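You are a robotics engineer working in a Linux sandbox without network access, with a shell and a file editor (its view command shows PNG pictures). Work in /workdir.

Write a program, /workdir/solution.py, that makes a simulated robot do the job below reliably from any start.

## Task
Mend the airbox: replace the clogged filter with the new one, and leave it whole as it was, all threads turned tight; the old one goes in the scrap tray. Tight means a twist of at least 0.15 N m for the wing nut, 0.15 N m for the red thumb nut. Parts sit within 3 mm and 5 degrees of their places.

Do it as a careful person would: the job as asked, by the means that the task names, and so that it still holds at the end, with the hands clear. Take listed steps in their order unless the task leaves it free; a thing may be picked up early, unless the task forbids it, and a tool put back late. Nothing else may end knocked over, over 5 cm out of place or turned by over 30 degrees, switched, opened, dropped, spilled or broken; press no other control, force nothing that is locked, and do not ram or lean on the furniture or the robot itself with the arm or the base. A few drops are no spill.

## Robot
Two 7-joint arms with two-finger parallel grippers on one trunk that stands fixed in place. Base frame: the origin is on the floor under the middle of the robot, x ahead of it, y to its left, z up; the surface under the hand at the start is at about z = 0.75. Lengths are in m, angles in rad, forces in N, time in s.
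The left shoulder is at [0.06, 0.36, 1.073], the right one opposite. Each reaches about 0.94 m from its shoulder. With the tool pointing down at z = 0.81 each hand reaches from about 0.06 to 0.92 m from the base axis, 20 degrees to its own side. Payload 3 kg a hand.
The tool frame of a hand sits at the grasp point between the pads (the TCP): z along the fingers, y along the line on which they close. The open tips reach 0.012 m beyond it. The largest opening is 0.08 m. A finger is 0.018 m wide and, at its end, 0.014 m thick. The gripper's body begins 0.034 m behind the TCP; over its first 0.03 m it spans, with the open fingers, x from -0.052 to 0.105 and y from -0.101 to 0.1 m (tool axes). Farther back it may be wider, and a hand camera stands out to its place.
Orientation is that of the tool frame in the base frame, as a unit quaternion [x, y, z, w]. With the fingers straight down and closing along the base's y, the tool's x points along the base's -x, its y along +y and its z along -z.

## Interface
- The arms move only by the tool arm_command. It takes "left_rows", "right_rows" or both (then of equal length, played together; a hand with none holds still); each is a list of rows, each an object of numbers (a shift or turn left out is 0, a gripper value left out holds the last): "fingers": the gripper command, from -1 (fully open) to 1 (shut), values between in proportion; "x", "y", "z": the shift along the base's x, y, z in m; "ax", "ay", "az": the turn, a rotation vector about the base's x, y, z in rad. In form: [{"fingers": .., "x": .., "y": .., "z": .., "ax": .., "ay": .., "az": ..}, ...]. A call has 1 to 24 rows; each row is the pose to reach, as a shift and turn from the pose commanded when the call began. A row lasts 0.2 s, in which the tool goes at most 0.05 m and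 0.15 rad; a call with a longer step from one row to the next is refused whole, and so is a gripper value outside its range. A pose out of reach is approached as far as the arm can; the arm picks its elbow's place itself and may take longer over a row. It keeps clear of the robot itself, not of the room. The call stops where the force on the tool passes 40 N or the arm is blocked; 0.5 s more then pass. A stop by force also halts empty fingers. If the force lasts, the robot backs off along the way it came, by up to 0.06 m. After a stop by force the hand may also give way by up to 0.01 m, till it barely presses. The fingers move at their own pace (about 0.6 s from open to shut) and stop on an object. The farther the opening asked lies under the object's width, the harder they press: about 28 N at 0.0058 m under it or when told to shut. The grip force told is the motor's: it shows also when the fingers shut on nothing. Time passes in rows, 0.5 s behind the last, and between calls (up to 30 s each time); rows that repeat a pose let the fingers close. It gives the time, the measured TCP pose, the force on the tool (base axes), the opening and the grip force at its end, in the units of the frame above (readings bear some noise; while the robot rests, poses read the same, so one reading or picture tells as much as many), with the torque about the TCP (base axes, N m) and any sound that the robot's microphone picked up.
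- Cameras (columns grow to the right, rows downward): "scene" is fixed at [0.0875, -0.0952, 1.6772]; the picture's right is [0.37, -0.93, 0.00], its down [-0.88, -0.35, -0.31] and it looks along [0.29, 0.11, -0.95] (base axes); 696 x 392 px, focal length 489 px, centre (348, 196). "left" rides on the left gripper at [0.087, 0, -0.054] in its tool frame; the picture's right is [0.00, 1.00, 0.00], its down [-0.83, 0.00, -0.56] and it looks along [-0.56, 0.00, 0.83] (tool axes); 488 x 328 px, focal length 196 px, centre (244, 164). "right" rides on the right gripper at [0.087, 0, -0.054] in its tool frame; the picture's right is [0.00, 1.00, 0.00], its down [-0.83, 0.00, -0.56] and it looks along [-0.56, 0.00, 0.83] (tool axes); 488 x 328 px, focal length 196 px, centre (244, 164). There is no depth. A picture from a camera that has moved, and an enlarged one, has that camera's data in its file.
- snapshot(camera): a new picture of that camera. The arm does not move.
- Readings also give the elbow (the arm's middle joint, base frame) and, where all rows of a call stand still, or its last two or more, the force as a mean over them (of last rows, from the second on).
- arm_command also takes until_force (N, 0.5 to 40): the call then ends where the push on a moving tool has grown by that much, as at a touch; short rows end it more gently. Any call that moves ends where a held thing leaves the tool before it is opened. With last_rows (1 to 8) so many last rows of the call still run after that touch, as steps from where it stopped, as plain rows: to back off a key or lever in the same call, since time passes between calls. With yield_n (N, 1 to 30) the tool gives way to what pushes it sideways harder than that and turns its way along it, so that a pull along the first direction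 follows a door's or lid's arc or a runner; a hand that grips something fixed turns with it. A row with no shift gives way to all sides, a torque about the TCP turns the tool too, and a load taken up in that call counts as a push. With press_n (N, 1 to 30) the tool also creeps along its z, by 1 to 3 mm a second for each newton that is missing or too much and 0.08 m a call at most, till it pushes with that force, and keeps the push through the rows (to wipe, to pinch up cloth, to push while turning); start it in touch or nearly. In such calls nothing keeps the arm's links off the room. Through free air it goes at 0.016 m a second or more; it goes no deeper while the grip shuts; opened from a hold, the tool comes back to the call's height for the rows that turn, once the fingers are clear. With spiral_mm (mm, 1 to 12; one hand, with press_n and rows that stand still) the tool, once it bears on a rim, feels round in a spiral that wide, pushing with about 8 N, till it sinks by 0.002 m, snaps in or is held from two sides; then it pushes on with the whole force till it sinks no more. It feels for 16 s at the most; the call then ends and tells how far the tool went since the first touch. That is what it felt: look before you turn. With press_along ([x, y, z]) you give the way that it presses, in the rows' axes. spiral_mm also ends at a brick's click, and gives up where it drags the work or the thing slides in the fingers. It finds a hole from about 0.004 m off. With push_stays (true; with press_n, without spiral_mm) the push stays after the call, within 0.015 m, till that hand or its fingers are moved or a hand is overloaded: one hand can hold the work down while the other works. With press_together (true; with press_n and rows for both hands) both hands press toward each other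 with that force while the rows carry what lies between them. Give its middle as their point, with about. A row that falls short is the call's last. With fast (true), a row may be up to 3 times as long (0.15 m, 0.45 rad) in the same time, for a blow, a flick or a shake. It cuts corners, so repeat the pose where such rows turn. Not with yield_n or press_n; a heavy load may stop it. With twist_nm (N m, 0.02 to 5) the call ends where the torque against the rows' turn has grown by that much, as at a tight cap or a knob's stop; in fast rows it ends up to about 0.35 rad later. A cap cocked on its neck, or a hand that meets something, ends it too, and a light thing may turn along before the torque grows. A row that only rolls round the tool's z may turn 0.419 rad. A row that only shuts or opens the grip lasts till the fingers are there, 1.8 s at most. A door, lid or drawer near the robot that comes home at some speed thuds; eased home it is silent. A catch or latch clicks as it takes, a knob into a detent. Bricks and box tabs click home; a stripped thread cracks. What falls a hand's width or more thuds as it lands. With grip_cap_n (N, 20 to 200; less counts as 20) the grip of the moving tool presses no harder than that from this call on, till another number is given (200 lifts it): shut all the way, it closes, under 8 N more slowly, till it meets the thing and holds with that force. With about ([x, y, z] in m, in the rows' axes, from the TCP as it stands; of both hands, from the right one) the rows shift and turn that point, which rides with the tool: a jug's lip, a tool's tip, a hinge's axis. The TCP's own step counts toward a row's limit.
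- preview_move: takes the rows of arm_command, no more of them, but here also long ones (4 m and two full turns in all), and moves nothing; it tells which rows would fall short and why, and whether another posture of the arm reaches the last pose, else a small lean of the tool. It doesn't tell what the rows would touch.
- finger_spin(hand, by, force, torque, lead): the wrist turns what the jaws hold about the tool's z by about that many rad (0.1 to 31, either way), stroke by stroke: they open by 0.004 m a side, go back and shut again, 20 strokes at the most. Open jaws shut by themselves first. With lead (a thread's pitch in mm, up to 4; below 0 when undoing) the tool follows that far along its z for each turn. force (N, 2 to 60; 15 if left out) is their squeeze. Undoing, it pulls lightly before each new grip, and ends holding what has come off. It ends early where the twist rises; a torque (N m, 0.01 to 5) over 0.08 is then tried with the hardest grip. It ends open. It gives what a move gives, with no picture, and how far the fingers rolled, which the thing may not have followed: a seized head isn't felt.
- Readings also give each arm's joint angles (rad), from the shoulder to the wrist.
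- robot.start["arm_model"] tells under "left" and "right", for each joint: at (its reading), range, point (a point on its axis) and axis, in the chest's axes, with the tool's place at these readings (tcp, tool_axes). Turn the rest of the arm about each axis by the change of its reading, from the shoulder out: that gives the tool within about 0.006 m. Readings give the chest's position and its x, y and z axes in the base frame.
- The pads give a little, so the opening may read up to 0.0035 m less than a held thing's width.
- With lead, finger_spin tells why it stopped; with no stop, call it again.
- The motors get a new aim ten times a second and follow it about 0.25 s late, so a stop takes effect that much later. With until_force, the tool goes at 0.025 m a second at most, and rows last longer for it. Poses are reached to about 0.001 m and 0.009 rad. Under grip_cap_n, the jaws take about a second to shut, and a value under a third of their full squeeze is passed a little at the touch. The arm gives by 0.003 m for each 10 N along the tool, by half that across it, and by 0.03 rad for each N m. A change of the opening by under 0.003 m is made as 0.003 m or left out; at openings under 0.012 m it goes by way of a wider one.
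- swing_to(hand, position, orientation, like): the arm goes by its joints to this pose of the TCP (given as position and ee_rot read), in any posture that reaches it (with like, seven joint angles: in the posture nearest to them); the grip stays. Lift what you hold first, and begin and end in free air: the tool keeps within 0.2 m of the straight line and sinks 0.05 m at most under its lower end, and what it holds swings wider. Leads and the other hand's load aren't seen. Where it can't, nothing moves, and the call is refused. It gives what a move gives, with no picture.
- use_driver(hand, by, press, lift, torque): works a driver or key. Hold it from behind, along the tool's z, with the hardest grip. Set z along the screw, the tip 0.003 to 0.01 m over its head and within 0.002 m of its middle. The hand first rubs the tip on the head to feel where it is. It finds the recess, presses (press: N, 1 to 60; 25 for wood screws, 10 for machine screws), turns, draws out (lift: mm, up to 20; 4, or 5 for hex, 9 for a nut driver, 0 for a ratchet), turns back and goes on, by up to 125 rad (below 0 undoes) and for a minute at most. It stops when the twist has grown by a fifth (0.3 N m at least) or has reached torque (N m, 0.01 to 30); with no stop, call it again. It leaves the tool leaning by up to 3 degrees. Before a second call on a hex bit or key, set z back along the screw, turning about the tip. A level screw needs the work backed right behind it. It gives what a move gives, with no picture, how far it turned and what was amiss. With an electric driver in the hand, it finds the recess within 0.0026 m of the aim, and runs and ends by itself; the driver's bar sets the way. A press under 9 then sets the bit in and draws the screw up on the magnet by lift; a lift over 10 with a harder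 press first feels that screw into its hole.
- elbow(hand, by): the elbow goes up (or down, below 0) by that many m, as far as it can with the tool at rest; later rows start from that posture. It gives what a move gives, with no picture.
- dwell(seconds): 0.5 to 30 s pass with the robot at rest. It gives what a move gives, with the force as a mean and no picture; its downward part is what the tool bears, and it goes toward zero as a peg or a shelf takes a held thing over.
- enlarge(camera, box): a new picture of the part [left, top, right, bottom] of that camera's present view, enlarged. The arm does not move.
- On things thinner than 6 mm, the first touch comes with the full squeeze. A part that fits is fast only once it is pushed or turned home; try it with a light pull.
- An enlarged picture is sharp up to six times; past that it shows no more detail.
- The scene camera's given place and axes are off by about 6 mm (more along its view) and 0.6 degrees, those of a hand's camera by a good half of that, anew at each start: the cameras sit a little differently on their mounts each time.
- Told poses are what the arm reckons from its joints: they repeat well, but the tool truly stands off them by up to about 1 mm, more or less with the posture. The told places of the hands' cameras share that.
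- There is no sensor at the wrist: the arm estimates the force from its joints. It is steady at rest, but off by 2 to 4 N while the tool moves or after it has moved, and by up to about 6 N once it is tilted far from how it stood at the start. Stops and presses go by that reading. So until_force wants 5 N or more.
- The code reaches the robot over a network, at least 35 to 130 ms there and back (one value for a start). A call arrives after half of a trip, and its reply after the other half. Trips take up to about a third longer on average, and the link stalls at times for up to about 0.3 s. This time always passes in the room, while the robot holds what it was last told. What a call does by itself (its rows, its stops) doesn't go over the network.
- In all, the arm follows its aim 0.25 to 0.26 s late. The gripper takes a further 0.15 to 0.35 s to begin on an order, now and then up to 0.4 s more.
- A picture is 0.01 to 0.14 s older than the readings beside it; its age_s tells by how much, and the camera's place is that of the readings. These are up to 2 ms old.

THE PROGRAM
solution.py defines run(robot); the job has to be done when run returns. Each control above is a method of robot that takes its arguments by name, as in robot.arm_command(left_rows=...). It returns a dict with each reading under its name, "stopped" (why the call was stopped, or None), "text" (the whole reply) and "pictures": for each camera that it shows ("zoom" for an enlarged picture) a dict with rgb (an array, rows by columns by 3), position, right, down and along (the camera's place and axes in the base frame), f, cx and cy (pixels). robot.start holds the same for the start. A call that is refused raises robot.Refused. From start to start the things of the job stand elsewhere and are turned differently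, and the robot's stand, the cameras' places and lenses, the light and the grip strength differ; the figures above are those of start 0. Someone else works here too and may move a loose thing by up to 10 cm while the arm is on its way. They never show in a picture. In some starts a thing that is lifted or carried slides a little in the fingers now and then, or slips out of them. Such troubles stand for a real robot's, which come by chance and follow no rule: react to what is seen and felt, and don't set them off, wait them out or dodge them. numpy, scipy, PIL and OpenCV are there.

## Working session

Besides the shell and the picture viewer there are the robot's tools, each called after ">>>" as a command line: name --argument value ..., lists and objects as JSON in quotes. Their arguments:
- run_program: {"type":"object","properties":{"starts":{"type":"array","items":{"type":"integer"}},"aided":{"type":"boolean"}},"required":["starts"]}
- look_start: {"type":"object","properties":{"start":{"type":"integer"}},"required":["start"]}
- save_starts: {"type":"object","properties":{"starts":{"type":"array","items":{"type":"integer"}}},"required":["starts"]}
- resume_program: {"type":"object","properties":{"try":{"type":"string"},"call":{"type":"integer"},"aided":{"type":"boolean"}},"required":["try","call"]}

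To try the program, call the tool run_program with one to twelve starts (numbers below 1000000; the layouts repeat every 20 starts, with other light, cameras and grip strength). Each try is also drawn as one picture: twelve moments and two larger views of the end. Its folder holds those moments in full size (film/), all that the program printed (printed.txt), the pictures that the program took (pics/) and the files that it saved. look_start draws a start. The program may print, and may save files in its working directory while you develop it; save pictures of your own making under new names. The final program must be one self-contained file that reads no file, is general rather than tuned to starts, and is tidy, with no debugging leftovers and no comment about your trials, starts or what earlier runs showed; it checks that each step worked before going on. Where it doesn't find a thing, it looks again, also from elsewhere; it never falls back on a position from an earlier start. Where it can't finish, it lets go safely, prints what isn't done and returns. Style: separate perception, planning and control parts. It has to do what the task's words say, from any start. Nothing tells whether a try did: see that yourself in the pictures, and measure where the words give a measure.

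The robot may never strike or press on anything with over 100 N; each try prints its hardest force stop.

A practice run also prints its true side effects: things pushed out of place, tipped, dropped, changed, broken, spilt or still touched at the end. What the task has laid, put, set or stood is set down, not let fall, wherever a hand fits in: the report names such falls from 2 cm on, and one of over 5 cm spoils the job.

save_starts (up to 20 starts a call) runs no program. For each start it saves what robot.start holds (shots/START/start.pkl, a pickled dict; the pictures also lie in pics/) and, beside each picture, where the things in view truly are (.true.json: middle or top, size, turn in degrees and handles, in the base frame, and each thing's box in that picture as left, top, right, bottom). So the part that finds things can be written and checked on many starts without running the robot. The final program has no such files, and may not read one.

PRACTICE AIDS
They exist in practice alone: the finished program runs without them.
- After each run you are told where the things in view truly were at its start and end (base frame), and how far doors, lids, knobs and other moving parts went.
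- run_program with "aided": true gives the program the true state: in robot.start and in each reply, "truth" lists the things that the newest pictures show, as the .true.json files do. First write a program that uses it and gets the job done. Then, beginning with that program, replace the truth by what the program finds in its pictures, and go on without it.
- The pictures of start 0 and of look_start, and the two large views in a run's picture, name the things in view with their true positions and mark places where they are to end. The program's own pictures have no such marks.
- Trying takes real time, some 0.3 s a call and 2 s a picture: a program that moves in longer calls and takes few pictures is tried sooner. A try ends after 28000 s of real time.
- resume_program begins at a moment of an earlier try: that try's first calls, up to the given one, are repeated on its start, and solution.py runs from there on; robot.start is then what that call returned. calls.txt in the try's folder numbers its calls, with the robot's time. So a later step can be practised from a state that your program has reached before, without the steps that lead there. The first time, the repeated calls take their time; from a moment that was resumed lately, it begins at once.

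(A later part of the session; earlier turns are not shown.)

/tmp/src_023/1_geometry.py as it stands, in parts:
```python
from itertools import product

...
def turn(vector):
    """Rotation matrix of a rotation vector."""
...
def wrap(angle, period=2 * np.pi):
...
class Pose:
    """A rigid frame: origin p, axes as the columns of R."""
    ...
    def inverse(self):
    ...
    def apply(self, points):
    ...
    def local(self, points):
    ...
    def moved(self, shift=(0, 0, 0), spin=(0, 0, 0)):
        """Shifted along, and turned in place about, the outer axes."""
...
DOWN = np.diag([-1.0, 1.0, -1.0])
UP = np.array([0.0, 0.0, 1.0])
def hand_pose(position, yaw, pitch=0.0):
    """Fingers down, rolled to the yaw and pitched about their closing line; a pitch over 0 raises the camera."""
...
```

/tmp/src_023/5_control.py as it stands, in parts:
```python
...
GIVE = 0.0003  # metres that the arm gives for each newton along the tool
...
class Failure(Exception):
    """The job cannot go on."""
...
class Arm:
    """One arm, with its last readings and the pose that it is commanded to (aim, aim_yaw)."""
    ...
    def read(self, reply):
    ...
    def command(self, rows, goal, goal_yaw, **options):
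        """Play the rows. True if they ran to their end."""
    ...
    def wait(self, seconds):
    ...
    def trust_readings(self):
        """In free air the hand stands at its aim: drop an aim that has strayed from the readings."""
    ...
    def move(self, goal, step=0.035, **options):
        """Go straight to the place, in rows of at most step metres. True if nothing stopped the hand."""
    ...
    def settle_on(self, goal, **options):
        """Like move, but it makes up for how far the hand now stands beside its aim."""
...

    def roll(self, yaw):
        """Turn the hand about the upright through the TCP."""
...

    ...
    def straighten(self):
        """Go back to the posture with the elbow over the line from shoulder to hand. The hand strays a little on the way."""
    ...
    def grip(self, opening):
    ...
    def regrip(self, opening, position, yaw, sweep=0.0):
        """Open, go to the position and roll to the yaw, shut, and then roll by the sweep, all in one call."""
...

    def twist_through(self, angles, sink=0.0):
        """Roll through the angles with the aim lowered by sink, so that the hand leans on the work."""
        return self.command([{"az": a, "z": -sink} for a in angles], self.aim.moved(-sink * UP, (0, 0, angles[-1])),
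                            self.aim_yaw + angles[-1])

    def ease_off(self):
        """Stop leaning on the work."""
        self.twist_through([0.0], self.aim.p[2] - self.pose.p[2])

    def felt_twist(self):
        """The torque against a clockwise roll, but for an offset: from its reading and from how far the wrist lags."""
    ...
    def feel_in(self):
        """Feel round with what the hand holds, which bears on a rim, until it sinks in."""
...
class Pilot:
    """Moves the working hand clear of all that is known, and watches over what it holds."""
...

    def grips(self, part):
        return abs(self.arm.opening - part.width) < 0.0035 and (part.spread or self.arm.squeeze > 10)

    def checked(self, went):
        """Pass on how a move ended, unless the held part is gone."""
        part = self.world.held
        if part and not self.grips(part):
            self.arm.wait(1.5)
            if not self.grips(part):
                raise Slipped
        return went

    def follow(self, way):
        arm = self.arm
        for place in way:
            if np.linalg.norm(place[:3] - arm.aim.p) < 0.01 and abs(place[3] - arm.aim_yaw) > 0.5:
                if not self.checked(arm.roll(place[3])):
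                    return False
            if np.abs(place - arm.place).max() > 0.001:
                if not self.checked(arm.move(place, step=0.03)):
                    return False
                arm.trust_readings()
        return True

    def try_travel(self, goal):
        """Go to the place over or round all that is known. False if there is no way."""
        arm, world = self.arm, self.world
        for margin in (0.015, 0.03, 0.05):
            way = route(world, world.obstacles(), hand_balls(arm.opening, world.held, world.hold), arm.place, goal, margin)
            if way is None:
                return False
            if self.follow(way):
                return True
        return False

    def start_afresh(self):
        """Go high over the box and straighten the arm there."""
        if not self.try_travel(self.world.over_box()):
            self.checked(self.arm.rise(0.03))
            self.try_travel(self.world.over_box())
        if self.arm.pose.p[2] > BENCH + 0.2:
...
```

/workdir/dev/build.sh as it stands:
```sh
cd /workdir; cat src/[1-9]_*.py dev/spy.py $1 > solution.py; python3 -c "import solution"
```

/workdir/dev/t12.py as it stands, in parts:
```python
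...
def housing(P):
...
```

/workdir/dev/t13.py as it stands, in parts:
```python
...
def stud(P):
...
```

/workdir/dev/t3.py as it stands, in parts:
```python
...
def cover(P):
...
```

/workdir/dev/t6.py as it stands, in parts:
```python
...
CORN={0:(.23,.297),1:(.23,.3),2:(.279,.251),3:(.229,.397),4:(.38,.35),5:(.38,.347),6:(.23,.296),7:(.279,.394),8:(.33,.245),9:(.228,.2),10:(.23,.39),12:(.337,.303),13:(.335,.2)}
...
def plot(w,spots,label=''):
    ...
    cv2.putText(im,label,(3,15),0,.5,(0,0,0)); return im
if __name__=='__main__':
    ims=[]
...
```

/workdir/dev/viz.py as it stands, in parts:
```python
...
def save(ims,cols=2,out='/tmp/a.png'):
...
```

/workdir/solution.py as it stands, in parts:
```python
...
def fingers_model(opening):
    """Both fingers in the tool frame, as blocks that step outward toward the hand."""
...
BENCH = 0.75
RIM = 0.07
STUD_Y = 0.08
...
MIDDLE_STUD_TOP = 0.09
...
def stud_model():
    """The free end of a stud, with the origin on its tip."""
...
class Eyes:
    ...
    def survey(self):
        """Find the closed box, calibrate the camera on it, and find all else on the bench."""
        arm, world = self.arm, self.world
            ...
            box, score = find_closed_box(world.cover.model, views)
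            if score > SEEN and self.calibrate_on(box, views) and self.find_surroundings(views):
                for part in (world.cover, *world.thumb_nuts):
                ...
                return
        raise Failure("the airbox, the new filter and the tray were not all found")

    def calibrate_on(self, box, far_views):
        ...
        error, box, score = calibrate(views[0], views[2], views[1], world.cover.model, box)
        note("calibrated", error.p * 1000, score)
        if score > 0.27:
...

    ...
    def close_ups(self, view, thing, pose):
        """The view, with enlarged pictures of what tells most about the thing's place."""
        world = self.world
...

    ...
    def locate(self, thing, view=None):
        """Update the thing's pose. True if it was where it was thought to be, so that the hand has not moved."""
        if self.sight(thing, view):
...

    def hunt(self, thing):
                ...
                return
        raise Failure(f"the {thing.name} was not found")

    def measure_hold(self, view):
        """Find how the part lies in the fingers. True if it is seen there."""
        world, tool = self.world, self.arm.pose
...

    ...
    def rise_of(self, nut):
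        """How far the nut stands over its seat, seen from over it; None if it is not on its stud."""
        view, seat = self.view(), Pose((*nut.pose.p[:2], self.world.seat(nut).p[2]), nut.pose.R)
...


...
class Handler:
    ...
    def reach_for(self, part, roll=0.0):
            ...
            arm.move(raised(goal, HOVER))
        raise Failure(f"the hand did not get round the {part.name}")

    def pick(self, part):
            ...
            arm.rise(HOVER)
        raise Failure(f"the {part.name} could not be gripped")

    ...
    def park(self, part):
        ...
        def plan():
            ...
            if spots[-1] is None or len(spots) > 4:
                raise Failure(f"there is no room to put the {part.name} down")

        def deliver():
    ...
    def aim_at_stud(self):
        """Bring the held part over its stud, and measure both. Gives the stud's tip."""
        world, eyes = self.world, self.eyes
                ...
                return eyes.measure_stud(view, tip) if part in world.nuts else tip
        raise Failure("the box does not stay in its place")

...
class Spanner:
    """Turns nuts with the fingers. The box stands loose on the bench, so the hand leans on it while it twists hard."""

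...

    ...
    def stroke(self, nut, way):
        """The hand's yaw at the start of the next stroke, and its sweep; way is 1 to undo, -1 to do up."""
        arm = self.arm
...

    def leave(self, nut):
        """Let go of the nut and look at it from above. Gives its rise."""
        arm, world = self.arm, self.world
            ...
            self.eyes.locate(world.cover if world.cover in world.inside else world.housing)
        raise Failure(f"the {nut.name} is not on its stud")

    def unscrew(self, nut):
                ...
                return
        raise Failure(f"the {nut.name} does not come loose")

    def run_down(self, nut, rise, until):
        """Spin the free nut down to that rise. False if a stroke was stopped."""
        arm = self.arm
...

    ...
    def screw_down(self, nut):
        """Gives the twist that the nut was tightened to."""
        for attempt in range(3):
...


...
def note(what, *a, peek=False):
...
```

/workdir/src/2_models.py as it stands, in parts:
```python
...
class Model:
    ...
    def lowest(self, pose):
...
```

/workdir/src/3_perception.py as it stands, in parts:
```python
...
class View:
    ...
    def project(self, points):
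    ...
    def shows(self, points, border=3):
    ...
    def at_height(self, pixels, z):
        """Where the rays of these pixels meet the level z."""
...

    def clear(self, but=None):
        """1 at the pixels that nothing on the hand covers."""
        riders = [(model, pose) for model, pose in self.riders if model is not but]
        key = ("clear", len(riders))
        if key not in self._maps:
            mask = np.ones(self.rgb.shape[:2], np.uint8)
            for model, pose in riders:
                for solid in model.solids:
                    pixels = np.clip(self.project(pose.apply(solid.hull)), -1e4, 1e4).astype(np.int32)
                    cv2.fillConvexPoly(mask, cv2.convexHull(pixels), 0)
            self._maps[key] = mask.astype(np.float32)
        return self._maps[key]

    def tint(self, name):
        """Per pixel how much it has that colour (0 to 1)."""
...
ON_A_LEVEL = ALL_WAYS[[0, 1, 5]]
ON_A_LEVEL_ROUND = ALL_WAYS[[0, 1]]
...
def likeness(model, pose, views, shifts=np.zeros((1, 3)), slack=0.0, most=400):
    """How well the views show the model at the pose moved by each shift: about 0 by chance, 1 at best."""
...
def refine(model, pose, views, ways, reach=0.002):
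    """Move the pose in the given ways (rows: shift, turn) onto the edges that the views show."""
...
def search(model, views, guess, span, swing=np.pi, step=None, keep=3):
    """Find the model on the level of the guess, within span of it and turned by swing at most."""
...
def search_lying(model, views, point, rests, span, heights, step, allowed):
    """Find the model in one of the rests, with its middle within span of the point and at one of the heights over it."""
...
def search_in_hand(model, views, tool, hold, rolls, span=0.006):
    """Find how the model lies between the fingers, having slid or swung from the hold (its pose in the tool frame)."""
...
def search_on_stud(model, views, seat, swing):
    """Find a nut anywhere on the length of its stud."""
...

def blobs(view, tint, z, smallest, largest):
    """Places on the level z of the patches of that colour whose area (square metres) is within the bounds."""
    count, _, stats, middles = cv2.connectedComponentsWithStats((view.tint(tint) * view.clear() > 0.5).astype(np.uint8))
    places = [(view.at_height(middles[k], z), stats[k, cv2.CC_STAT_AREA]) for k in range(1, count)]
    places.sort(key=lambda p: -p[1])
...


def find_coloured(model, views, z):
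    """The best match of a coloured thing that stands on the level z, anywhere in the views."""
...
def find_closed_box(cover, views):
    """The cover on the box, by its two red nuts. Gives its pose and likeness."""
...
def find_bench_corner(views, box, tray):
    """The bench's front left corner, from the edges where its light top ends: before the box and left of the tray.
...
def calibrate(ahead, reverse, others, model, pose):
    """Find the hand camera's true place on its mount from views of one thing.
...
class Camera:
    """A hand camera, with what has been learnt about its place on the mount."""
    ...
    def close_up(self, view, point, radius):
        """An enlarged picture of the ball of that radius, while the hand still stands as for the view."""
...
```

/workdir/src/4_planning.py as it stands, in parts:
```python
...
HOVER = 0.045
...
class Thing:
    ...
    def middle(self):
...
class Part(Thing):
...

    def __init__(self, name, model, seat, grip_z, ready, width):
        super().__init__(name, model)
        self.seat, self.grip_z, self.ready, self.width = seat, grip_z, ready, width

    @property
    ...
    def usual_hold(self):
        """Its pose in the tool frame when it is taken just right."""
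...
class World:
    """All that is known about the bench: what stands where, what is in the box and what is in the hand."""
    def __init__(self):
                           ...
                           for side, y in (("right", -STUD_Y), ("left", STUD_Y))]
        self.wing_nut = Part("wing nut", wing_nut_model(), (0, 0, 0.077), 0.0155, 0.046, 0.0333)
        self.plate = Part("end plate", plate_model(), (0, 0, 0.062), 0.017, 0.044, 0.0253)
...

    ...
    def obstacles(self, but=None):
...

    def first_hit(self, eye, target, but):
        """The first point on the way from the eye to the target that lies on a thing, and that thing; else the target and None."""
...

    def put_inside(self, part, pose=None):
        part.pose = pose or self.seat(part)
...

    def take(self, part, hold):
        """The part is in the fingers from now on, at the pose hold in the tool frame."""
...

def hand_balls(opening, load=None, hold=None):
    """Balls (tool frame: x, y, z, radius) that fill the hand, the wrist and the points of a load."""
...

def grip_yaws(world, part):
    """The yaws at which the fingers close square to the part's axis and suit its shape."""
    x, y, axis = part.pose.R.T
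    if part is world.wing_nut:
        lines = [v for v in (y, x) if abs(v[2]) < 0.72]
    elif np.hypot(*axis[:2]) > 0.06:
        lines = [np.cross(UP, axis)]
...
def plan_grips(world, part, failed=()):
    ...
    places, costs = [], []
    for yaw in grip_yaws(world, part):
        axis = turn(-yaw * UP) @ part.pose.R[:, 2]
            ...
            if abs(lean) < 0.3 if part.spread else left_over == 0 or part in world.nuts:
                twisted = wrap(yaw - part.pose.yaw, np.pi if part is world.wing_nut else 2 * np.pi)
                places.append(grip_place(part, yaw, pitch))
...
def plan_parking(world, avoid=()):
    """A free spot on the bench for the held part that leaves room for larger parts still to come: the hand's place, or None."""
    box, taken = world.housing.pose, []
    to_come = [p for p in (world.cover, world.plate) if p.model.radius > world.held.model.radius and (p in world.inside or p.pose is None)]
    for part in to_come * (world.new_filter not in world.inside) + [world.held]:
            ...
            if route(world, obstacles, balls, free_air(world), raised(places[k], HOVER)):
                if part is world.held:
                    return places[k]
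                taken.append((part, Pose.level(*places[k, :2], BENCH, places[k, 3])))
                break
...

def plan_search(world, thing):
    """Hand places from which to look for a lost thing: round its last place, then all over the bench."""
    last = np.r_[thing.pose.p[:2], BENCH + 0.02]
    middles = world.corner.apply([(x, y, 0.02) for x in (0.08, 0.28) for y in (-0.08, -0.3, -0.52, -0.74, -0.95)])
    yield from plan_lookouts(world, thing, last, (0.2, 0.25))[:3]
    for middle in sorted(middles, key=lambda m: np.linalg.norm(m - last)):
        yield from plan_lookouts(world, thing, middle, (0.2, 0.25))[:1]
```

```bash
cd /workdir && cp -r src /tmp/src_mid && python3 - <<'EOF'
import re
def sub(path, old, new, count=1):
    s = open(path).read()
    assert old in s, (path, old[:60])
    open(path, 'w').write(s.replace(old, new, count))

# ---- planning
P = 'src/4_planning.py'
sub(P, '''    elif np.hypot(*axis[:2]) > 0.06:''', '''    elif np.hypot(*axis[:2]) > 0.15:''')
sub(P, '''    def first_hit(self''', '''    def in_tray(self, part):
        return np.abs(self.tray.pose.local(part.pose.p)).max() < 0.025

    def over_box(self, point):
        return bool((np.abs(self.housing.pose.local(point)[:2]) < (0.07, 0.105)).all())

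    def first_hit(self''')
sub(P, '''def hand_balls(''', '''def gripped(part, hold):
    """The hold once the fingers have centred the part and squared it to themselves."""
    upright = turn((0, np.arctan2(-hold.R[0, 2], -hold.R[2, 2]), 0)) @ DOWN
    roll = Pose(R=upright.T @ hold.R).yaw if part.model.symmetry else 0.0
    axes = upright @ turn((roll - wrap(roll, np.pi / 2) * part.flat_sided) * UP)
    return Pose(hold.apply(part.grip_z * UP) * (1, 0, 1) - axes @ (part.grip_z * UP), axes)


def fit_for_stud(part, hold):
    """Does a hand that stands about upright and square hold the part as it has to go into the box?"""
    twist = wrap((Pose(R=DOWN) * hold).yaw, np.pi) if part.model.symmetry else 0.0
    return abs(upright_pitch(hold)) < 0.26 and abs(twist) < 0.35


def hand_balls(''')
sub(P, '''    def __init__(self, name, model, seat, grip_z, ready, width):
        super().__init__(name, model)
        self.seat, self.grip_z, self.ready, self.width = seat, grip_z, ready, width
''', '''    def __init__(self, name, model, seat, grip_z, ready, width, flat_sided=False):
        super().__init__(name, model)
        self.seat, self.grip_z, self.ready, self.width, self.flat_sided = seat, grip_z, ready, width, flat_sided
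''')
sub(P, '0.0155, 0.046, 0.0333)', '0.0155, 0.046, 0.0333, flat_sided=True)')
sub(P, '''    if part is world.wing_nut:
        lines =''', '''    if part.flat_sided:
        lines =''')
sub(P, 'def grip_yaws(world, part):', 'def grip_yaws(part):')
sub(P, 'for yaw in grip_yaws(world, part):', 'for yaw in grip_yaws(part):')
sub(P, '''np.pi if part is world.wing_nut else 2 * np.pi)''', '''np.pi)''')
sub(P, '''and (p in world.inside or p.pose is None)]''', '''and p in world.inside]''')
sub(P, '''larger parts still to come: the hand's place, or None."""''', '''larger parts still to come.

    Gives the point and the hand's yaw there, or None.
    """''')
sub(P, '''                if part is world.held:
                    return places[k]
''', '''                if part is world.held:
                    return np.r_[hand_pose(places[k, :3], *places[k, 3:]).apply(hold.p)[:2], BENCH], places[k, 3]
''')
s = open(P).read()
s = s[:s.index('def plan_search(')] + '''def plan_search(world, thing):
    """Hand places from which to look for a lost thing, each with the point that it looks at: its last place, then all over the bench."""
    last = np.r_[thing.pose.p[:2], BENCH + 0.02]
    middles = world.corner.apply([(x, y, 0.02) for x in (0.08, 0.28) for y in (-0.08, -0.3, -0.52, -0.74, -0.95)])
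    for point, count in [(last, 3)] + [(middle, 1) for middle in sorted(middles, key=lambda m: np.linalg.norm(m - last))]:
        for place in plan_lookouts(world, thing, point, (0.2, 0.25))[:count]:
            yield place, point

'''
open(P, 'w').write(s)

# ---- control
C = 'src/5_control.py'
sub(C, '''    def twist_through(self, angles, sink=0.0):
        """Roll through the angles with the aim lowered by sink, so that the hand leans on the work."""
        return self.command(''', '''    def twist_through(self, angles, lean):
        """Roll through the angles while the hand leans on the work with that force."""
        sink = self.aim.p[2] - self.pose.p[2] + lean * GIVE
        return self.command(''')
sub(C, 'self.twist_through([0.0], self.aim.p[2] - self.pose.p[2])', 'self.twist_through([0.0], 0)')
sub(C, '''    def roll(self, yaw):''', '''    def back_off(self, distance, step=0.015):
        return self.move(backed(self.place, distance), step)

    def roll(self, yaw):''')
s = open(C).read()
s = s[:s.index('    def grips(self, part):')] + '''    def grips(self, part):
        """Do the fingers stand on something that may be the part?"""
        least = part.width - 0.0035 if part.spread else 0.004
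        return least < self.arm.opening < part.width + 0.0035

    def checked(self, went):
        """Pass on how a move ended, unless the held part is gone."""
        part = self.world.held
        if part and not (self.grips(part) and (part.spread or self.arm.squeeze > 10)):
            self.arm.wait(1.5)
            if not self.grips(part):
                raise Slipped
        return went

    def follow(self, way):
        arm = self.arm
        for place in way:
            if np.linalg.norm(place[:3] - arm.aim.p) < 0.01 and abs(place[3] - arm.aim_yaw) > 0.5:
                if not self.checked(arm.roll(place[3])):
                    return False
            if np.abs(place - arm.place).max() > 0.001:
                if not self.checked(arm.move(place, step=0.03)):
                    return False
                arm.trust_readings()
        return True

    def try_travel(self, goal):
        """Go to the place over or round all that is known. False if there is no way."""
        arm, world, goal = self.arm, self.world, np.array(goal, float)
        if (np.abs(goal - arm.place) < (0.012, 0.012, 0.012, 0.1, 0.1)).all() and self.follow([goal]):
            return True
        for margin in (0.015, 0.03, 0.05):
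            way = route(world, world.obstacles(), hand_balls(arm.opening, world.held, world.hold), arm.place, goal, margin)
            if way is None:
                return False
            if self.follow(way):
                return True
        return False

    def start_afresh(self):
        """Go up into free air and straighten the arm there."""
        if not self.try_travel(free_air(self.world)):
            self.checked(self.arm.rise(0.04, until_force=15))
            self.try_travel(free_air(self.world))
        if self.arm.pose.p[2] > BENCH + 0.2:
            self.arm.straighten()
            note("straightened", self.arm.joints)

    def travel_to_any(self, goals):
        """Go to the first of the places to which there is a way. Gives its number."""
        for afresh in (False, True):
            if afresh:
                self.start_afresh()
            for k, goal in enumerate(goals):
                if self.try_travel(goal):
                    return k
        raise Blocked

    def travel(self, goal):
        self.travel_to_any([goal])

'''
open(C, 'w').write(s)
EOF
cat > src/6_job.py <<'EOF'

# ----------------------------------------------------------------------------
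# Looking: where the camera goes, and what its pictures tell about the world
# ----------------------------------------------------------------------------

SURVEY = [(0.42, -0.2, 1.1, 0, 0.3), (0.42, 0.03, 1.1, 0, 0.3), (0.36, -0.1, 1.15, 0, 0.15), (0.48, 0.12, 1.1, 0.5, 0.3),
          (0.4, -0.18, 1.12, -0.5, 0.3)]
SEEN = 0.48  # the least likeness of a thing that is really there


class Eyes:
    def __init__(self, camera, pilot):
        self.camera, self.pilot, self.arm, self.world = camera, pilot, pilot.arm, pilot.world

    def view(self):
        world, tool = self.world, self.arm.pose
        riders = [(fingers_model(self.arm.opening), tool)]
        if world.held:
            riders.append((world.held.model, tool * world.hold))
        return self.camera.view(riders, [(thing.model, pose) for thing, pose in world.obstacles()])

    def survey(self):
        """Find the closed box, calibrate the camera on it, and find all else on the bench."""
        arm, world = self.arm, self.world
        for count in (2, 5, 5):
            arm.move(np.r_[arm.aim.p[:2], 1.12, 0, 0])
            views = []
            for place in SURVEY[:count]:
                arm.move(place)
                views.append(self.view())
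            box, score = find_closed_box(world.cover.model, views)
            if score > SEEN and self.calibrate_on(box, views) and self.find_surroundings(views):
                for part in world.parts:
                    if part is not world.new_filter:
                        world.put_inside(part)
                return
        raise Failure("the airbox, the new filter and the tray were not all found")

    def calibrate_on(self, box, far_views):
        arm, world = self.arm, self.world
        views = {0: list(far_views), 1: [], 2: []}
        for y, z, quarters in ((0, 0.18, 0), (0, 0.09, 0), (0, 0.09, 2), (0, 0.09, 1), (STUD_Y, 0.07, 0), (-STUD_Y, 0.07, 0)):
            yaw = box.yaw + quarters * np.pi / 2
            if abs(yaw - arm.aim_yaw) > 1:
                arm.roll(yaw)
            arm.move(np.r_[box.apply((0, y, z)), yaw, 0])
            view = self.view()
            views[quarters] += [view, self.camera.close_up(view, box.apply((0, 0, 0.02)), 0.045)]
        error, box, score = calibrate(views[0], views[2], views[1], world.cover.model, box)
        note("calibrated", error.p * 1000, score)
        if score > 0.27:
            self.camera.error, world.housing.pose = error, box.moved((0, 0, -RIM))
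        return score > 0.27

    def find_surroundings(self, views):
        world, box = self.world, self.world.housing.pose
        tray, tray_score = find_coloured(world.tray.model, views, BENCH)
        new_filter, filter_score = find_coloured(world.new_filter.model, views, BENCH)
        if min(tray_score, filter_score) < SEEN:
            return False
        corner, corner_score = find_bench_corner(views, box, tray)
        leaflet, leaflet_score = search(world.leaflet.model, views, Pose(box.p + (0.28, 0, 0)), 0.18, 0.35)
        note("surroundings", tray_score, filter_score, corner_score, leaflet_score)
        world.tray.pose, world.new_filter.pose, world.corner, world.leaflet.pose = tray, new_filter, corner, leaflet
        return True

    def close_ups(self, view, thing, pose):
        """The view, with enlarged pictures of what tells most about the thing's place."""
        world = self.world
        if thing is world.housing:
            balls = [(pose.apply((0, y, 0.076)), 0.02) for y in (-STUD_Y, STUD_Y)]
        elif thing is world.cover:
            balls = [(pose.apply((0, 0, 0.02)), 0.04)]
        else:
            balls = [(pose.apply((0, 0, 0.7 * thing.model.height)), thing.model.radius + 0.008)] * (thing is not world.tray)
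        return [view] + [self.camera.close_up(view, *ball) for ball in balls if view.shows(ball[0])]

    def sight(self, thing, view=None, span=0.012, swing=0.35):
        """Look for the thing on its level, near where it is thought to be, and note its pose. True if it is seen."""
        view = view or self.view()
        pose, score = search(thing.model, [view], thing.pose, span, np.pi if thing is self.world.wing_nut else swing)
        if score > 0.2:
            views = self.close_ups(view, thing, pose)
            pose, score = search(thing.model, views, pose, 0.004, 0.003 / thing.model.radius, 0.0005)
        note("sight", thing, pose, score)
        if score > SEEN:
            self.world.update(thing, pose)
        return score > SEEN

    def locate(self, thing, view=None):
        """Update the thing's pose. True if it was where it was thought to be, so that the hand has not moved."""
        if self.sight(thing, view):
            return True
        self.hunt(thing)
        return False

    def hunt(self, thing):
        """Look from several places for a thing that is not where it was, or may not lie as it did."""
        world = self.world
        note("HUNT", thing)
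        if thing in (world.box, world.housing, world.tray):
            found = self.hunt_standing(thing)
        elif thing in world.inside:
            found = self.hunt_standing(world.box) and self.examine(thing, thing.middle) or self.hunt_part(thing)
        else:
            found = self.hunt_part(thing)
        if not found:
            raise Failure(f"the {thing.name} was not found")

    def hunt_standing(self, thing):
        """For a thing that can only have been shifted and turned on the bench."""
        return any(self.pilot.try_travel(place) and self.sight(thing, span=0.13, swing=np.pi)
                   for place in plan_lookouts(self.world, thing, thing.middle, (0.19, 0.24))[:4])

    def hunt_part(self, part):
        """For a part that may lie anywhere and anyhow."""
        tried = []
        for place, point in plan_search(self.world, part):
            for clue in self.clues(part, self.view(), point)[:2] if self.pilot.try_travel(place) else ():
                if sum(np.linalg.norm(clue - other) < 0.02 for other in tried) < 2:
                    tried.append(clue)
                    if self.examine(part, clue):
                        return True
        return False

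    def clues(self, part, view, point):
        """Where the view, which looks at the point, suggests the middle of the part; likeliest first."""
        world, model = self.world, part.model
        if model.tint:
            alike = [(thing.model, pose) for thing, pose in world.obstacles(part) if thing.model.tint and thing is not world.tray]
            area = np.pi * model.radius ** 2
            hits = [world.first_hit(view.pose.p, place, part)
                    for place in blobs(view, model.tint, BENCH + model.middle[2], 0.04 * area, 4 * area, alike)]
            clues = [view.at_height(view.project(hit), hit[2] + model.middle[2]) if thing else hit
                     for hit, thing in hits if thing is not world.leaflet]
            clues = sorted((c for c in clues if world.has_room_for(part, c)), key=lambda c: np.linalg.norm(c - point))
        else:
            levels = [(np.r_[point[:2], BENCH], 0.16, [0.002]), (world.seat(part).p, 0.09, [0, 0.008, 0.016])]
            found = [search_lying(model, [view], base + model.middle, model.rests[:1], span, heights, 0.004, world.room_test(part))
                     for base, span, heights in levels if view.shows(base)]
            clues = [pose.apply(model.middle) for pose, score in sorted(found, key=lambda f: -f[1]) if score > 0.25]
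        note("clues", part, np.round(clues, 3).tolist(), peek=True)
        return clues

    def examine(self, part, point):
        """Look at the point from two sides for the part, however it lies, and note its pose. True if it is there."""
        world, model, views = self.world, part.model, []
        span = 0.012 + 0.3 * model.radius
        for place in plan_lookouts(world, part, point, model.radius + np.array([0.08, 0.12, 0.17]))[:6]:
            if len(views) < 2 and self.pilot.try_travel(place):
                views.append(self.camera.close_up(self.view(), point, model.radius + span))
        if not views:
            return False
        step = max(0.0015, model.radius / 30)
        pose, score = search_lying(model, views, point, model.rests, span, np.arange(-0.6, 0.61, 0.15) * span, step, world.room_test(part))
        if pose.tilt < 0.15:
            flat = Pose.level(*pose.p[:2], BENCH if abs(pose.p[2] - BENCH) < 0.003 else pose.p[2], pose.yaw)
            flat = refine(model, flat, views, ON_A_LEVEL if model.symmetry else ON_A_LEVEL_ROUND, 0.001)
            if likeness(model, flat, views)[0] > score - 0.04:
                pose = flat
        note("examined", part, pose, pose.tilt, point.round(4).tolist(), score)
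        if score > SEEN + 0.07 * bool(model.tint):
            world.found(part, pose)
            return True
        return False

    def measure_hold(self, view):
        """Find how the part lies in the fingers. True if it is seen there."""
        world, tool = self.world, self.arm.pose
        part = world.held
        views = self.close_ups(view, part, tool * world.hold)
        rolls = (-0.15, 0, 0.15) if part is world.wing_nut else [0]
        for span in (0.006, 0.016):
            pose, score = search_in_hand(part.model, views, tool, world.hold, rolls, span)
            note("hold", part, pose, score, tool.inverse() * pose)
            if score > SEEN:
                world.hold = tool.inverse() * pose
                return True
        return False

    def measure_stud(self, view, tip):
        pose, score = search(stud_model(), [self.camera.close_up(view, tip, 0.01)], Pose(tip), 0.003, step=0.0003)
        note("stud", (pose.p - tip) * 1000, score)
        return pose.p if score > SEEN else tip

    def rise_of(self, nut):
        """How far the nut stands over its seat, seen from over it; None if it is not on its stud."""
        view, seat = self.view(), Pose((*nut.pose.p[:2], self.world.seat(nut).p[2]), nut.pose.R)
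        pose, score = search_on_stud(nut.model, self.close_ups(view, nut, seat), seat, np.pi / 2)
        note("rise", nut, pose, score, pose.p[2] - seat.p[2])
        if score < SEEN:
            return None
        nut.pose = pose
        return pose.p[2] - seat.p[2]


# ----------------------------------------------------------------------------
# Handling: taking parts, setting them down and fitting them
# ----------------------------------------------------------------------------


class Handler:
    def __init__(self, eyes):
        self.eyes, self.pilot, self.arm, self.world = eyes, eyes.pilot, eyes.arm, eyes.world

    def hover_over(self, part, failed=()):
        """Bring the hand to a little short of the best grip that it can get to. Gives that grip."""
        grips = [place for place, _ in plan_grips(self.world, part, failed)[:8]]
        if not grips:
            raise Failure(f"the {part.name} lies where the hand cannot get at it")
        return grips[self.pilot.travel_to_any([backed(grip, HOVER) for grip in grips])]

    def reach_for(self, part, failed, roll=0.0):
        """Find the part and bring the open fingers round it. Grips that do not work are added to those that failed."""
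        arm, eyes, hunted = self.arm, self.eyes, bool(failed)
        for _ in range(6):
            if abs(arm.opening - part.ready) > 0.003:
                arm.grip(part.ready)
            if arm.askew:
                self.pilot.start_afresh()
            self.hover_over(part, failed)
            if part.pose.tilt > 0.05 or eyes.sight(part) or hunted:
                goal = self.hover_over(part, failed) + (0, 0, 0, roll, 0)
                note("grip", part, goal.round(3).tolist())
                if arm.roll(goal[3]) and arm.move(backed(goal, 0.022), step=0.005, until_force=8):
                    arm.settle_on(goal, step=0.004, until_force=8)
                if np.linalg.norm(arm.pose.p - goal[:3]) < 0.003:
                    return
                failed.append(goal)
                arm.move(backed(goal, HOVER))
            eyes.hunt(part)
            hunted = True
        raise Failure(f"the hand did not get round the {part.name}")

    def pick(self, part):
        arm, world, failed = self.arm, self.world, []
        for _ in range(4):
            self.reach_for(part, failed)
            arm.grip(part.width + 0.009 if part.spread else 0.0)
            if self.pilot.grips(part):
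                under_studs = BENCH + MIDDLE_STUD_TOP - part.model.lowest(part.pose)
                lift = max(0.025, (under_studs + 0.012) * world.over_box(part.pose.p))
                world.take(part, gripped(part, arm.pose.inverse() * part.pose))
                self.pilot.checked(arm.back_off(lift, step=0.012))
                return
            failed.append(arm.place)
            arm.grip(part.ready)
            arm.back_off(HOVER)
            self.eyes.hunt(part)
        raise Failure(f"the {part.name} could not be gripped")

    def let_go(self, level):
        """Open the fingers and rise. The part is taken to stand upright on the level, where it was left."""
        arm, world = self.arm, self.world
        part, pose = world.held, arm.pose * world.hold
        part.pose, world.held = Pose.level(*pose.p[:2], level, pose.yaw), None
        arm.grip(0.008 if part.spread else part.ready)
        arm.rise(HOVER)

    def gap_over(self, level):
        return self.world.held.model.lowest(self.arm.pose * self.world.hold) - level

    def press_down(self, level):
        """Lower the held part until it bears. Gives how far it then is over the level."""
        arm, checked = self.arm, self.pilot.checked
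        if self.gap_over(level) < 0.006 or checked(arm.rise(0.004 - self.gap_over(level), 0.005, until_force=7)):
            checked(arm.rise(-0.002 - self.gap_over(level), 0.0013, until_force=6))
        return self.gap_over(level)

    def set_down(self, point, yaw, tolerance=0.004):
        """Set the held part down on the point, and see how it lies. True if it stands there as it was set."""
        arm, world = self.arm, self.world
        part = world.held
        self.pilot.travel(raised(setting_place(part, world.hold, point, yaw), HOVER))
        measured = self.eyes.measure_hold(self.eyes.view())
        self.pilot.travel(raised(setting_place(part, world.hold, point, yaw), 0.035))
        gap = self.press_down(point[2])
        if gap > tolerance:
            self.pilot.checked(arm.rise(0.01))
            gap = self.press_down(point[2])
        note("down", part, gap, arm.place.round(3).tolist(), (arm.pose * world.hold).tilt)
        if gap > tolerance:
            self.pilot.checked(arm.rise(HOVER))
            raise Blocked
        sure = measured and gap < 0.004 and abs(upright_pitch(world.hold)) < 0.3
        self.let_go(point[2])
        if sure:
            return self.eyes.locate(part)
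        if not self.eyes.examine(part, part.middle):
            self.eyes.hunt(part)
        return False

    def park(self):
        """Set the held part down on a free spot. True if it stands there."""
        part, tried = self.world.held, []
        while len(tried) < 4 and (spot := plan_parking(self.world, tried)):
            try:
                return self.set_down(*spot, tolerance=0.004 + 0.007 * len(tried))
            except Blocked:
                tried.append(spot[0])
        raise Failure(f"there is no room to put the {part.name} down")

    def scrap(self):
        """Set the held part into the tray. True if it is seen in there."""
        world, eyes = self.world, self.eyes
        part, tray = world.held, world.tray
        for _ in range(4):
            self.pilot.travel((*tray.pose.p[:2], BENCH + 0.11, 0, 0))
            try:
                if eyes.locate(tray):
                    self.set_down(tray.pose.p + 0.004 * UP, 0.0)
                    eyes.locate(tray)
                    return world.in_tray(part)
            except Blocked:
                if world.held is None:
                    raise
        raise Failure(f"the {part.name} does not go into the tray")

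    def aim_at_stud(self):
        """Bring the held part over its stud, and measure both. Gives the stud's tip."""
        world, eyes = self.world, self.eyes
        part = world.held
        for _ in range(5):
            box = world.housing.pose
            over = world.stud_tip(part) + (box.R @ (0.08, 0, 0.05) if part is world.cover else 0.025 * UP)
            self.pilot.travel((*over + world.hold.p[2] * UP, box.yaw, 0))
            view = eyes.view()
            if eyes.locate(world.box, view) and abs(wrap(world.housing.pose.yaw - box.yaw)) < 0.15:
                eyes.measure_hold(view)
                tip = world.stud_tip(part)
                return eyes.measure_stud(view, tip) if part in world.nuts else tip
        raise Failure("the box does not stay in its place")

    def fit(self, level):
        """Put the held part over its stud and lower it to the level. False if it does not go on as it is held."""
        arm, world, checked = self.arm, self.world, self.pilot.checked
        part = world.held
        for _ in range(3):
            tip = self.aim_at_stud() if fit_for_stud(part, world.hold) else None
            if not fit_for_stud(part, world.hold):
                return False
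            yaw = world.housing.pose.yaw - wrap((Pose(R=DOWN) * world.hold).yaw, np.pi) * (part is world.cover)
            place = setting_place(part, world.hold, tip, yaw)
            checked(arm.move(raised(place, 0.018)))
            entered = (checked(arm.move(raised(place, 0.009), until_force=8))
                       and checked(arm.settle_on(raised(place, 0.003), until_force=8))
                       and checked(arm.settle_on(raised(place, -0.004), until_force=6, step=0.0015)))
            gap = self.press_down(level) if entered else self.gap_over(level)
            note("fit", part, gap, (arm.pose.p - place[:3])[:2] * 1000)
            if gap > 0.002:
                checked(arm.feel_in())
                gap = self.press_down(level)
                note("felt", part, gap, (arm.pose.p - place[:3])[:2] * 1000)
            if gap < 0.002:
                return True
            checked(arm.move(raised(place, 0.015), step=0.01))
        return False

    def install(self):
        """Fit the held part, or else set it aside to take it afresh. True if it is seen in its place."""
        world = self.world
        part = world.held
        level = world.seat(part).p[2] + LOOSE * (part in world.nuts)
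        if not self.fit(level):
            self.park()
            return False
        self.let_go(level)
        world.put_inside(part, part.pose)
        return self.eyes.locate(part) or part in world.inside and abs(part.pose.p[2] - level) < 0.003

    def recover(self, part):
        """Find a part that has left the fingers."""
        arm = self.arm
        part.pose, self.world.held = Pose.level(*arm.pose.p[:2], BENCH, arm.yaw), None
        note("SLIPPED", part, arm.pose.p, peek=True)
        arm.grip(part.ready)
        arm.rise(HOVER)
        self.eyes.hunt(part)

    def carry(self, part, deliver, good_enough=lambda: False):
        """Take the part and deliver it; take it again where that fails, unless it has come to lie well enough."""
        for _ in range(8):
            try:
                self.pick(part)
                if deliver():
                    return
            except Slipped:
                self.recover(part)
            if good_enough():
                return
        raise Failure(f"the {part.name} could not be put in its place")


# ----------------------------------------------------------------------------
# Threads
# ----------------------------------------------------------------------------

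PITCH = 0.001 / (2 * np.pi)  # metres that a nut travels for each radian
LOOSE = 0.0062  # how high a nut lies over its seat when it is off the thread
TIGHT = 0.15


class Spanner:
    """Turns nuts with the fingers. The box stands loose on the bench, so the hand leans on it while it twists hard."""

    def __init__(self, handler):
        self.handler, self.eyes, self.arm, self.world = handler, handler.eyes, handler.arm, handler.world

    def reach(self, nut):
        """Bring the fingers round the nut, and give its rise. The wing nut is turned by its hub, with the wings between the fingers."""
        self.handler.reach_for(nut, [], np.pi / 2 * nut.flat_sided)
        if nut not in self.world.inside:
            raise Failure(f"the {nut.name} is not on its stud")
        return nut.pose.p[2] - self.world.seat(nut).p[2]

    def grip_point(self, nut, rise):
        return np.r_[nut.pose.p[:2], self.world.seat(nut).p[2] + nut.grip_z + np.clip(rise, 0, LOOSE)]

    def stroke(self, nut, way):
        """The hand's yaw at the start of the next stroke, and its sweep; way is 1 to undo, -1 to do up."""
        arm = self.arm
        if not nut.flat_sided:
            return arm.middle_yaw - 2 * way, 4.0 * way
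        start = arm.middle_yaw - 0.8 * way
        start += wrap(arm.aim_yaw - start, np.pi)
        return start, arm.middle_yaw + way * np.pi / 2 - start

    def leave(self, nut):
        """Let go of the nut and look at it from above. Gives its rise."""
        arm = self.arm
        arm.grip(nut.ready)
        arm.rise(HOVER)
        if nut.flat_sided:
            nut.pose = Pose.level(*nut.pose.p, arm.aim_yaw + np.pi / 2)
        for _ in range(3):
            self.handler.hover_over(nut)
            rise = self.eyes.rise_of(nut)
            if rise is not None:
                return rise
            self.eyes.hunt(nut)
            if nut not in self.world.inside:
                return np.inf
        raise Failure(f"the {nut.name} is not seen on its stud")

    def unscrew(self, nut):
        arm = self.arm
        for _ in range(4):
            rise = self.reach(nut)
            start, sweep = self.stroke(nut, 1)
            going = (arm.regrip(nut.ready, self.grip_point(nut, rise), start)
                     and arm.twist_through([0.0] + steps(0, 0.6, 0.08) + steps(0.6, sweep, 0.3), 15))
            arm.ease_off()
            while going and rise + sweep * PITCH < LOOSE + 3 * PITCH:
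                rise += sweep * PITCH
                start, sweep = self.stroke(nut, 1)
                going = arm.regrip(nut.ready, self.grip_point(nut, rise + 2 * PITCH), start, sweep)
            if self.leave(nut) > LOOSE - 0.0012 and (going or nut not in self.world.inside):
                return
        raise Failure(f"the {nut.name} does not come loose")

    def run_down(self, nut, rise, until):
        """Spin the free nut down to that rise. False if a stroke was stopped."""
        arm = self.arm
        while rise > until + 0.3 * PITCH:
            start, sweep = self.stroke(nut, -1)
            sweep = max(sweep, (until - rise) / PITCH)
            point = self.grip_point(nut, rise - 2 * PITCH)
            if rise < LOOSE - 2 * PITCH:
                going = arm.regrip(nut.ready, point, start, sweep)
            else:
                going = arm.regrip(nut.ready, point, start) and arm.twist_through([0.0] + steps(0, sweep, 0.25), 6)
                arm.ease_off()
            if not going:
                return False
            rise += sweep * PITCH
        return True

    def idle_twists(self, nut):
        """What the twist reads while the open hand rolls as it does in tightening."""
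        arm, felt = self.arm, []
        arm.grip(nut.ready)
        for _ in range(6):
            arm.twist_through([-0.08] * 2, 0)
            felt.append(arm.felt_twist())
        arm.roll(arm.aim_yaw + 0.48)
        return felt

    def take_hold(self, nut, rise):
        """Grip the nut afresh for tightening. Gives how far the hand can then roll."""
        self.arm.ease_off()
        start, sweep = self.stroke(nut, -1)
        self.arm.regrip(nut.ready, self.grip_point(nut, rise), start)
        return 0.4 - sweep

    def tighten(self, nut, rise):
        """Turn the nut in small steps until it resists. Gives the twist that it then bears."""
        arm, idle = self.arm, self.idle_twists(nut)
        felt, twists, zero, left = [], np.zeros(4), np.median(idle), 0.0
        while rise > -8 * PITCH and np.sum(twists > 0.1) < 20 and twists[-4:].mean() < (0.27 if nut.flat_sided else 0.19):
            if left <= 0:
                left = self.take_hold(nut, rise)
            angle = 0.07 if twists[-1] > 0.08 else 0.14
            if not arm.twist_through([-angle] * 2, 11):
                break
            rise, left = rise - angle * PITCH, left - angle
            felt.append(arm.felt_twist())
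            zero = np.median(idle + felt[:-8])
            twists = np.r_[np.zeros(4), felt - zero]
            note("step", nut, rise / PITCH, twists[-1], arm.twist, arm.push, arm.pose.p[2], peek=twists[-1] > 0.08)
            if arm.pose.p[2] < self.grip_point(nut, rise)[2] - 0.002:
                if not nut.flat_sided and twists[-3:].mean() > 0.08:
                    break
                left = 0.0
        twist = twists[-4:].mean() if nut.flat_sided else self.wring(nut, zero)
        arm.ease_off()
        return twist

    def wring(self, nut, zero):
        """The last of the turn for a round nut. The pads pass on more twist the less the hand leans, so the lean fades."""
        arm, twists = self.arm, []
        self.take_hold(nut, 0.0)
        for lean in (8, 7, 6, 5, 4, 3, 3):
            arm.twist_through([-0.08] * 2, lean)
            twists.append(arm.felt_twist() - zero)
            note("step", nut, 99.0, twists[-1], arm.twist, arm.push, arm.pose.p[2], peek=True)
            if len(twists) > 3 and np.mean(twists[-3:]) > 0.28:
                break
        return np.mean(twists[-4:])

    def screw_down(self, nut):
        """Gives the twist that the nut was tightened to."""
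        for attempt in range(3):
            rise = self.reach(nut)
            rise, margin = (rise, 8 * PITCH) if attempt else (LOOSE, 3.5 * PITCH)
            twist = self.tighten(nut, min(rise, margin)) if self.run_down(nut, rise, margin) else 0.0
            note("done", nut, twist, peek=True)
            seated = self.leave(nut) < 0.0015
            if seated and (twist > TIGHT + 0.02 or attempt == 2):
                return twist
        raise Failure(f"the {nut.name} does not screw down")


# ----------------------------------------------------------------------------
# The job
# ----------------------------------------------------------------------------


class Job:
    def __init__(self, robot):
        self.robot, self.arm, self.world = robot, Arm(robot, "right"), World()
        self.pilot = Pilot(self.arm, self.world)
        self.camera = Camera(robot, "right")
        self.eyes = Eyes(self.camera, self.pilot)
        self.handler = Handler(self.eyes)
        self.spanner = Spanner(self.handler)

    def get_ready(self):
        """Take the left arm out of the way, and look the bench over."""
        left = Arm(self.robot, "left")
        left.move(np.r_[left.aim.p[:2], 1.15, left.aim_yaw, 0])
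        left.move((0.32, 0.58, 1.15, 0, 0))
        self.eyes.survey()

    def take_off(self, part):
        world = self.world
        if part in world.nuts:
            self.spanner.unscrew(part)
        self.handler.carry(part, self.handler.park, lambda: part not in world.inside and stands_free(world, part))

    def scrap(self, part):
        self.handler.carry(part, self.handler.scrap)

    def put_on(self, part):
        self.handler.carry(part, self.handler.install)
        if part in self.world.nuts:
            twist = self.spanner.screw_down(part)
            print(f"The {part.name} bears {twist:.2f} N m" + ("." if twist >= TIGHT else ", so it may not be tight."))

    def withdraw(self):
        """Set down what the hand still holds, and take the hand clear."""
        arm, world = self.arm, self.world
        if world.held:
            with suppress(Failure, Slipped):
                self.handler.park()
        if world.held:
            arm.rise(BENCH - arm.pose.p[2], 0.005, until_force=7)
            self.handler.let_go(BENCH)
        elif arm.squeeze > 10:
            arm.grip(arm.opening + 0.012)
        if world.corner is None or not self.pilot.try_travel(free_air(world)):
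            arm.rise(max(BENCH + 0.24 - arm.pose.p[2], 0), until_force=15)

    def steps(self):
        """(what is to be done, how, with which part), in order."""
        world = self.world
        off = (*world.thumb_nuts, world.cover, world.wing_nut, world.plate)
        on = (world.new_filter, world.plate, world.wing_nut, world.cover, *world.thumb_nuts)
        return ([("find the parts", self.get_ready)]
                + [(f"take off the {part.name}", partial(self.take_off, part)) for part in off]
                + [("put the clogged filter in the tray", partial(self.scrap, world.old_filter))]
                + [(f"fit the {part.name}", partial(self.put_on, part)) for part in on])

    def run(self):
        to_do = self.steps()
        try:
            while to_do:
                note("STEP", 13 - len(to_do))
                to_do[0][1]()
                del to_do[0]
            print("The airbox is mended.")
        except Exception as trouble:
            note("TROUBLE", traceback.format_exc())
            print(f"Stopped: {trouble}. Not done: {'; '.join(words for words, _ in to_do)}.")
        with suppress(Failure, self.robot.Refused):
            self.withdraw()


def run(robot):
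    Job(robot).run()
EOF
python3 - <<'EOF'
def sub(path, old, new, count=1):
    s = open(path).read()
    assert old in s, (path, old[:60])
    open(path, 'w').write(s.replace(old, new, count))
import os; os.chdir('/workdir')
sub('src/1_geometry.py', 'from itertools import product', 'from contextlib import suppress\nfrom functools import partial\nfrom itertools import product')
P='src/4_planning.py'
sub(P, '''    def put_inside(self''', '''    def room_test(self, part):
        return lambda pose: self.has_room_for(part, pose.apply(part.model.middle))

    def put_inside(self''')
sub(P, '''    def take(self, part, hold):''', '''    def found(self, part, pose):
        """Note how a part lies that was lost; it counts as inside if it is on its stud."""
        self.inside, part.pose = [other for other in self.inside if other is not part], pose
        if self.on_its_stud(part):
            self.put_inside(part, Pose.level(*pose.p, pose.yaw))

    def take(self, part, hold):''')
V='src/3_perception.py'
sub(V, '''    def clear(self, but=None):
        """1 at the pixels that nothing on the hand covers."""
        riders = [(model, pose) for model, pose in self.riders if model is not but]
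        key = ("clear", len(riders))
        if key not in self._maps:
            mask = np.ones(self.rgb.shape[:2], np.uint8)
            for model, pose in riders:
                for solid in model.solids:
                    pixels = np.clip(self.project(pose.apply(solid.hull)), -1e4, 1e4).astype(np.int32)
                    cv2.fillConvexPoly(mask, cv2.convexHull(pixels), 0)
            self._maps[key] = mask.astype(np.float32)
        return self._maps[key]
''', '''    def beside(self, things):
        """1 at the pixels that none of the (model, pose) pairs covers."""
        mask = np.ones(self.rgb.shape[:2], np.uint8)
        for model, pose in things:
            for solid in model.solids:
                pixels = np.clip(self.project(pose.apply(solid.hull)), -1e4, 1e4).astype(np.int32)
                cv2.fillConvexPoly(mask, cv2.convexHull(pixels), 0)
        return mask.astype(np.float32)

    def clear(self, but=None):
        """1 at the pixels that nothing on the hand covers."""
        riders = [(model, pose) for model, pose in self.riders if model is not but]
        key = ("clear", len(riders))
        if key not in self._maps:
            self._maps[key] = self.beside(riders)
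        return self._maps[key]
''')
sub(V, '''def blobs(view, tint, z, smallest, largest):
    """Places on the level z of the patches of that colour whose area (square metres) is within the bounds."""
    count, _, stats, middles = cv2.connectedComponentsWithStats((view.tint(tint) * view.clear() > 0.5).astype(np.uint8))
''', '''def blobs(view, tint, z, smallest, largest, known=()):
    """Places on the level z of the patches of that colour, beside the known things, whose area (square metres) is within the bounds."""
    mask = view.clear() * cv2.erode(view.beside(known), np.ones((5, 5)))
    count, _, stats, middles = cv2.connectedComponentsWithStats((view.tint(tint) * mask > 0.5).astype(np.uint8))
''')
EOF
sh dev/build.sh && python3 -m pyflakes solution.py 2>/dev/null | head
```

```text
(no output)
```

```bash
cd /workdir && cat > dev/t20.py <<'EOF'
from t6 import *
from multiprocessing import Pool
def parked(st):
    w=world(st); o=[]
    for n in w.parts[:6]: w.put_inside(n)
    for p in (*w.thumb_nuts,w.cover,w.wing_nut,w.plate):
        t0=time.process_time(); w.take(p,p.usual_hold())
        s=plan_parking(w); w.held=None; o.append(round(time.process_time()-t0,1))
        if s is None: o.append('NONE'); continue
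        p.pose=Pose.level(*s[0],s[1])
    return w,o
def job(st):
    w,o=parked(st); t0=time.process_time()
    g=[plan_grips(w,p)[:1] for p in w.parts[:5]+[w.new_filter]]
    txt=f'{st} {o} {(time.process_time()-t0)/6:.1f}s '+' '.join(f'{x[0][0][3]:.1f}/{x[0][0][4]:.1f}/{x[0][1]*1e3:.0f}' if x else 'NOGRIP' for x in g)
    return txt,plot(w,{},str(st))
if __name__=='__main__':
    with Pool(2) as p: R=p.map(job,[s for s in CORN if s!=1])
    for t,_ in R: print(t)
    save([i for _,i in R],3)
EOF
cd dev && cd .. && time python3 dev/t20.py
```

```text
0 [1.0, 1.0, 0.4, 0.6, 0.2] 0.0s 0.0/0.0/19 0.0/0.0/15 1.0/0.0/21 2.1/0.0/50 0.0/0.0/33 0.6/0.0/29
2 [1.5, 1.4, 0.3, 0.9, 0.3] 0.0s 1.6/0.0/36 0.0/0.0/30 0.0/0.0/25 0.3/0.0/52 2.1/0.0/30 -0.2/0.0/54
3 [0.8, 0.8, 0.3, 0.5, 0.2] 0.0s 0.0/0.0/24 1.0/0.0/12 2.6/0.0/15 1.0/0.0/51 -1.0/0.0/32 0.2/0.0/30
4 [1.1, 1.1, 0.3, 0.7, 0.2] 0.0s -0.5/0.0/19 -0.5/0.0/24 -1.0/0.0/25 1.3/0.0/50 0.0/0.0/20 0.1/0.0/60
5 [1.1, 1.2, 0.5, 0.7, 0.3] 0.0s 1.6/0.0/25 1.6/0.0/26 0.0/0.0/13 0.0/0.0/49 0.5/0.0/28 -0.2/0.0/36
6 [0.8, 0.8, 0.3, 0.5, 0.1] 0.0s 0.0/0.0/22 0.0/0.0/25 -0.5/0.0/27 -0.8/0.0/40 0.0/0.0/30 1.3/0.0/48
7 [1.3, 1.4, 0.6, 0.6, 0.2] 0.0s 2.1/0.0/31 0.0/0.0/24 0.0/0.0/16 0.5/0.0/39 0.0/0.0/37 -0.2/0.0/33
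8 [1.3, 1.3, 0.4, 1.1, 0.3] 0.0s -1.6/0.0/36 -1.0/0.0/30 0.0/0.0/15 0.0/0.0/50 -0.5/0.0/31 -0.2/0.0/35
9 [1.0, 1.0, 0.4, 0.7, 0.2] 0.0s 0.0/0.0/13 0.5/0.0/14 0.5/0.0/19 -0.3/0.0/32 1.6/0.0/12 0.2/0.0/76
10 [0.9, 0.9, 0.3, 0.6, 0.2] 0.0s 0.0/0.0/31 -0.5/0.0/22 1.6/0.0/16 1.6/0.0/50 1.0/0.0/25 -1.0/0.0/33
12 [1.4, 1.4, 0.4, 0.8, 0.3] 0.0s 0.0/0.0/15 -0.5/0.0/30 -0.5/0.0/17 1.0/0.0/37 1.6/0.0/26 -0.1/0.0/82
13 [1.5, 1.4, 0.4, 1.0, 0.4] 0.0s 0.0/0.0/22 0.0/0.0/24 -1.6/0.0/39 0.0/0.0/37 0.0/0.0/34 0.2/0.0/59
real	0m26.000s
user	0m43.596s
sys	0m1.426s
```

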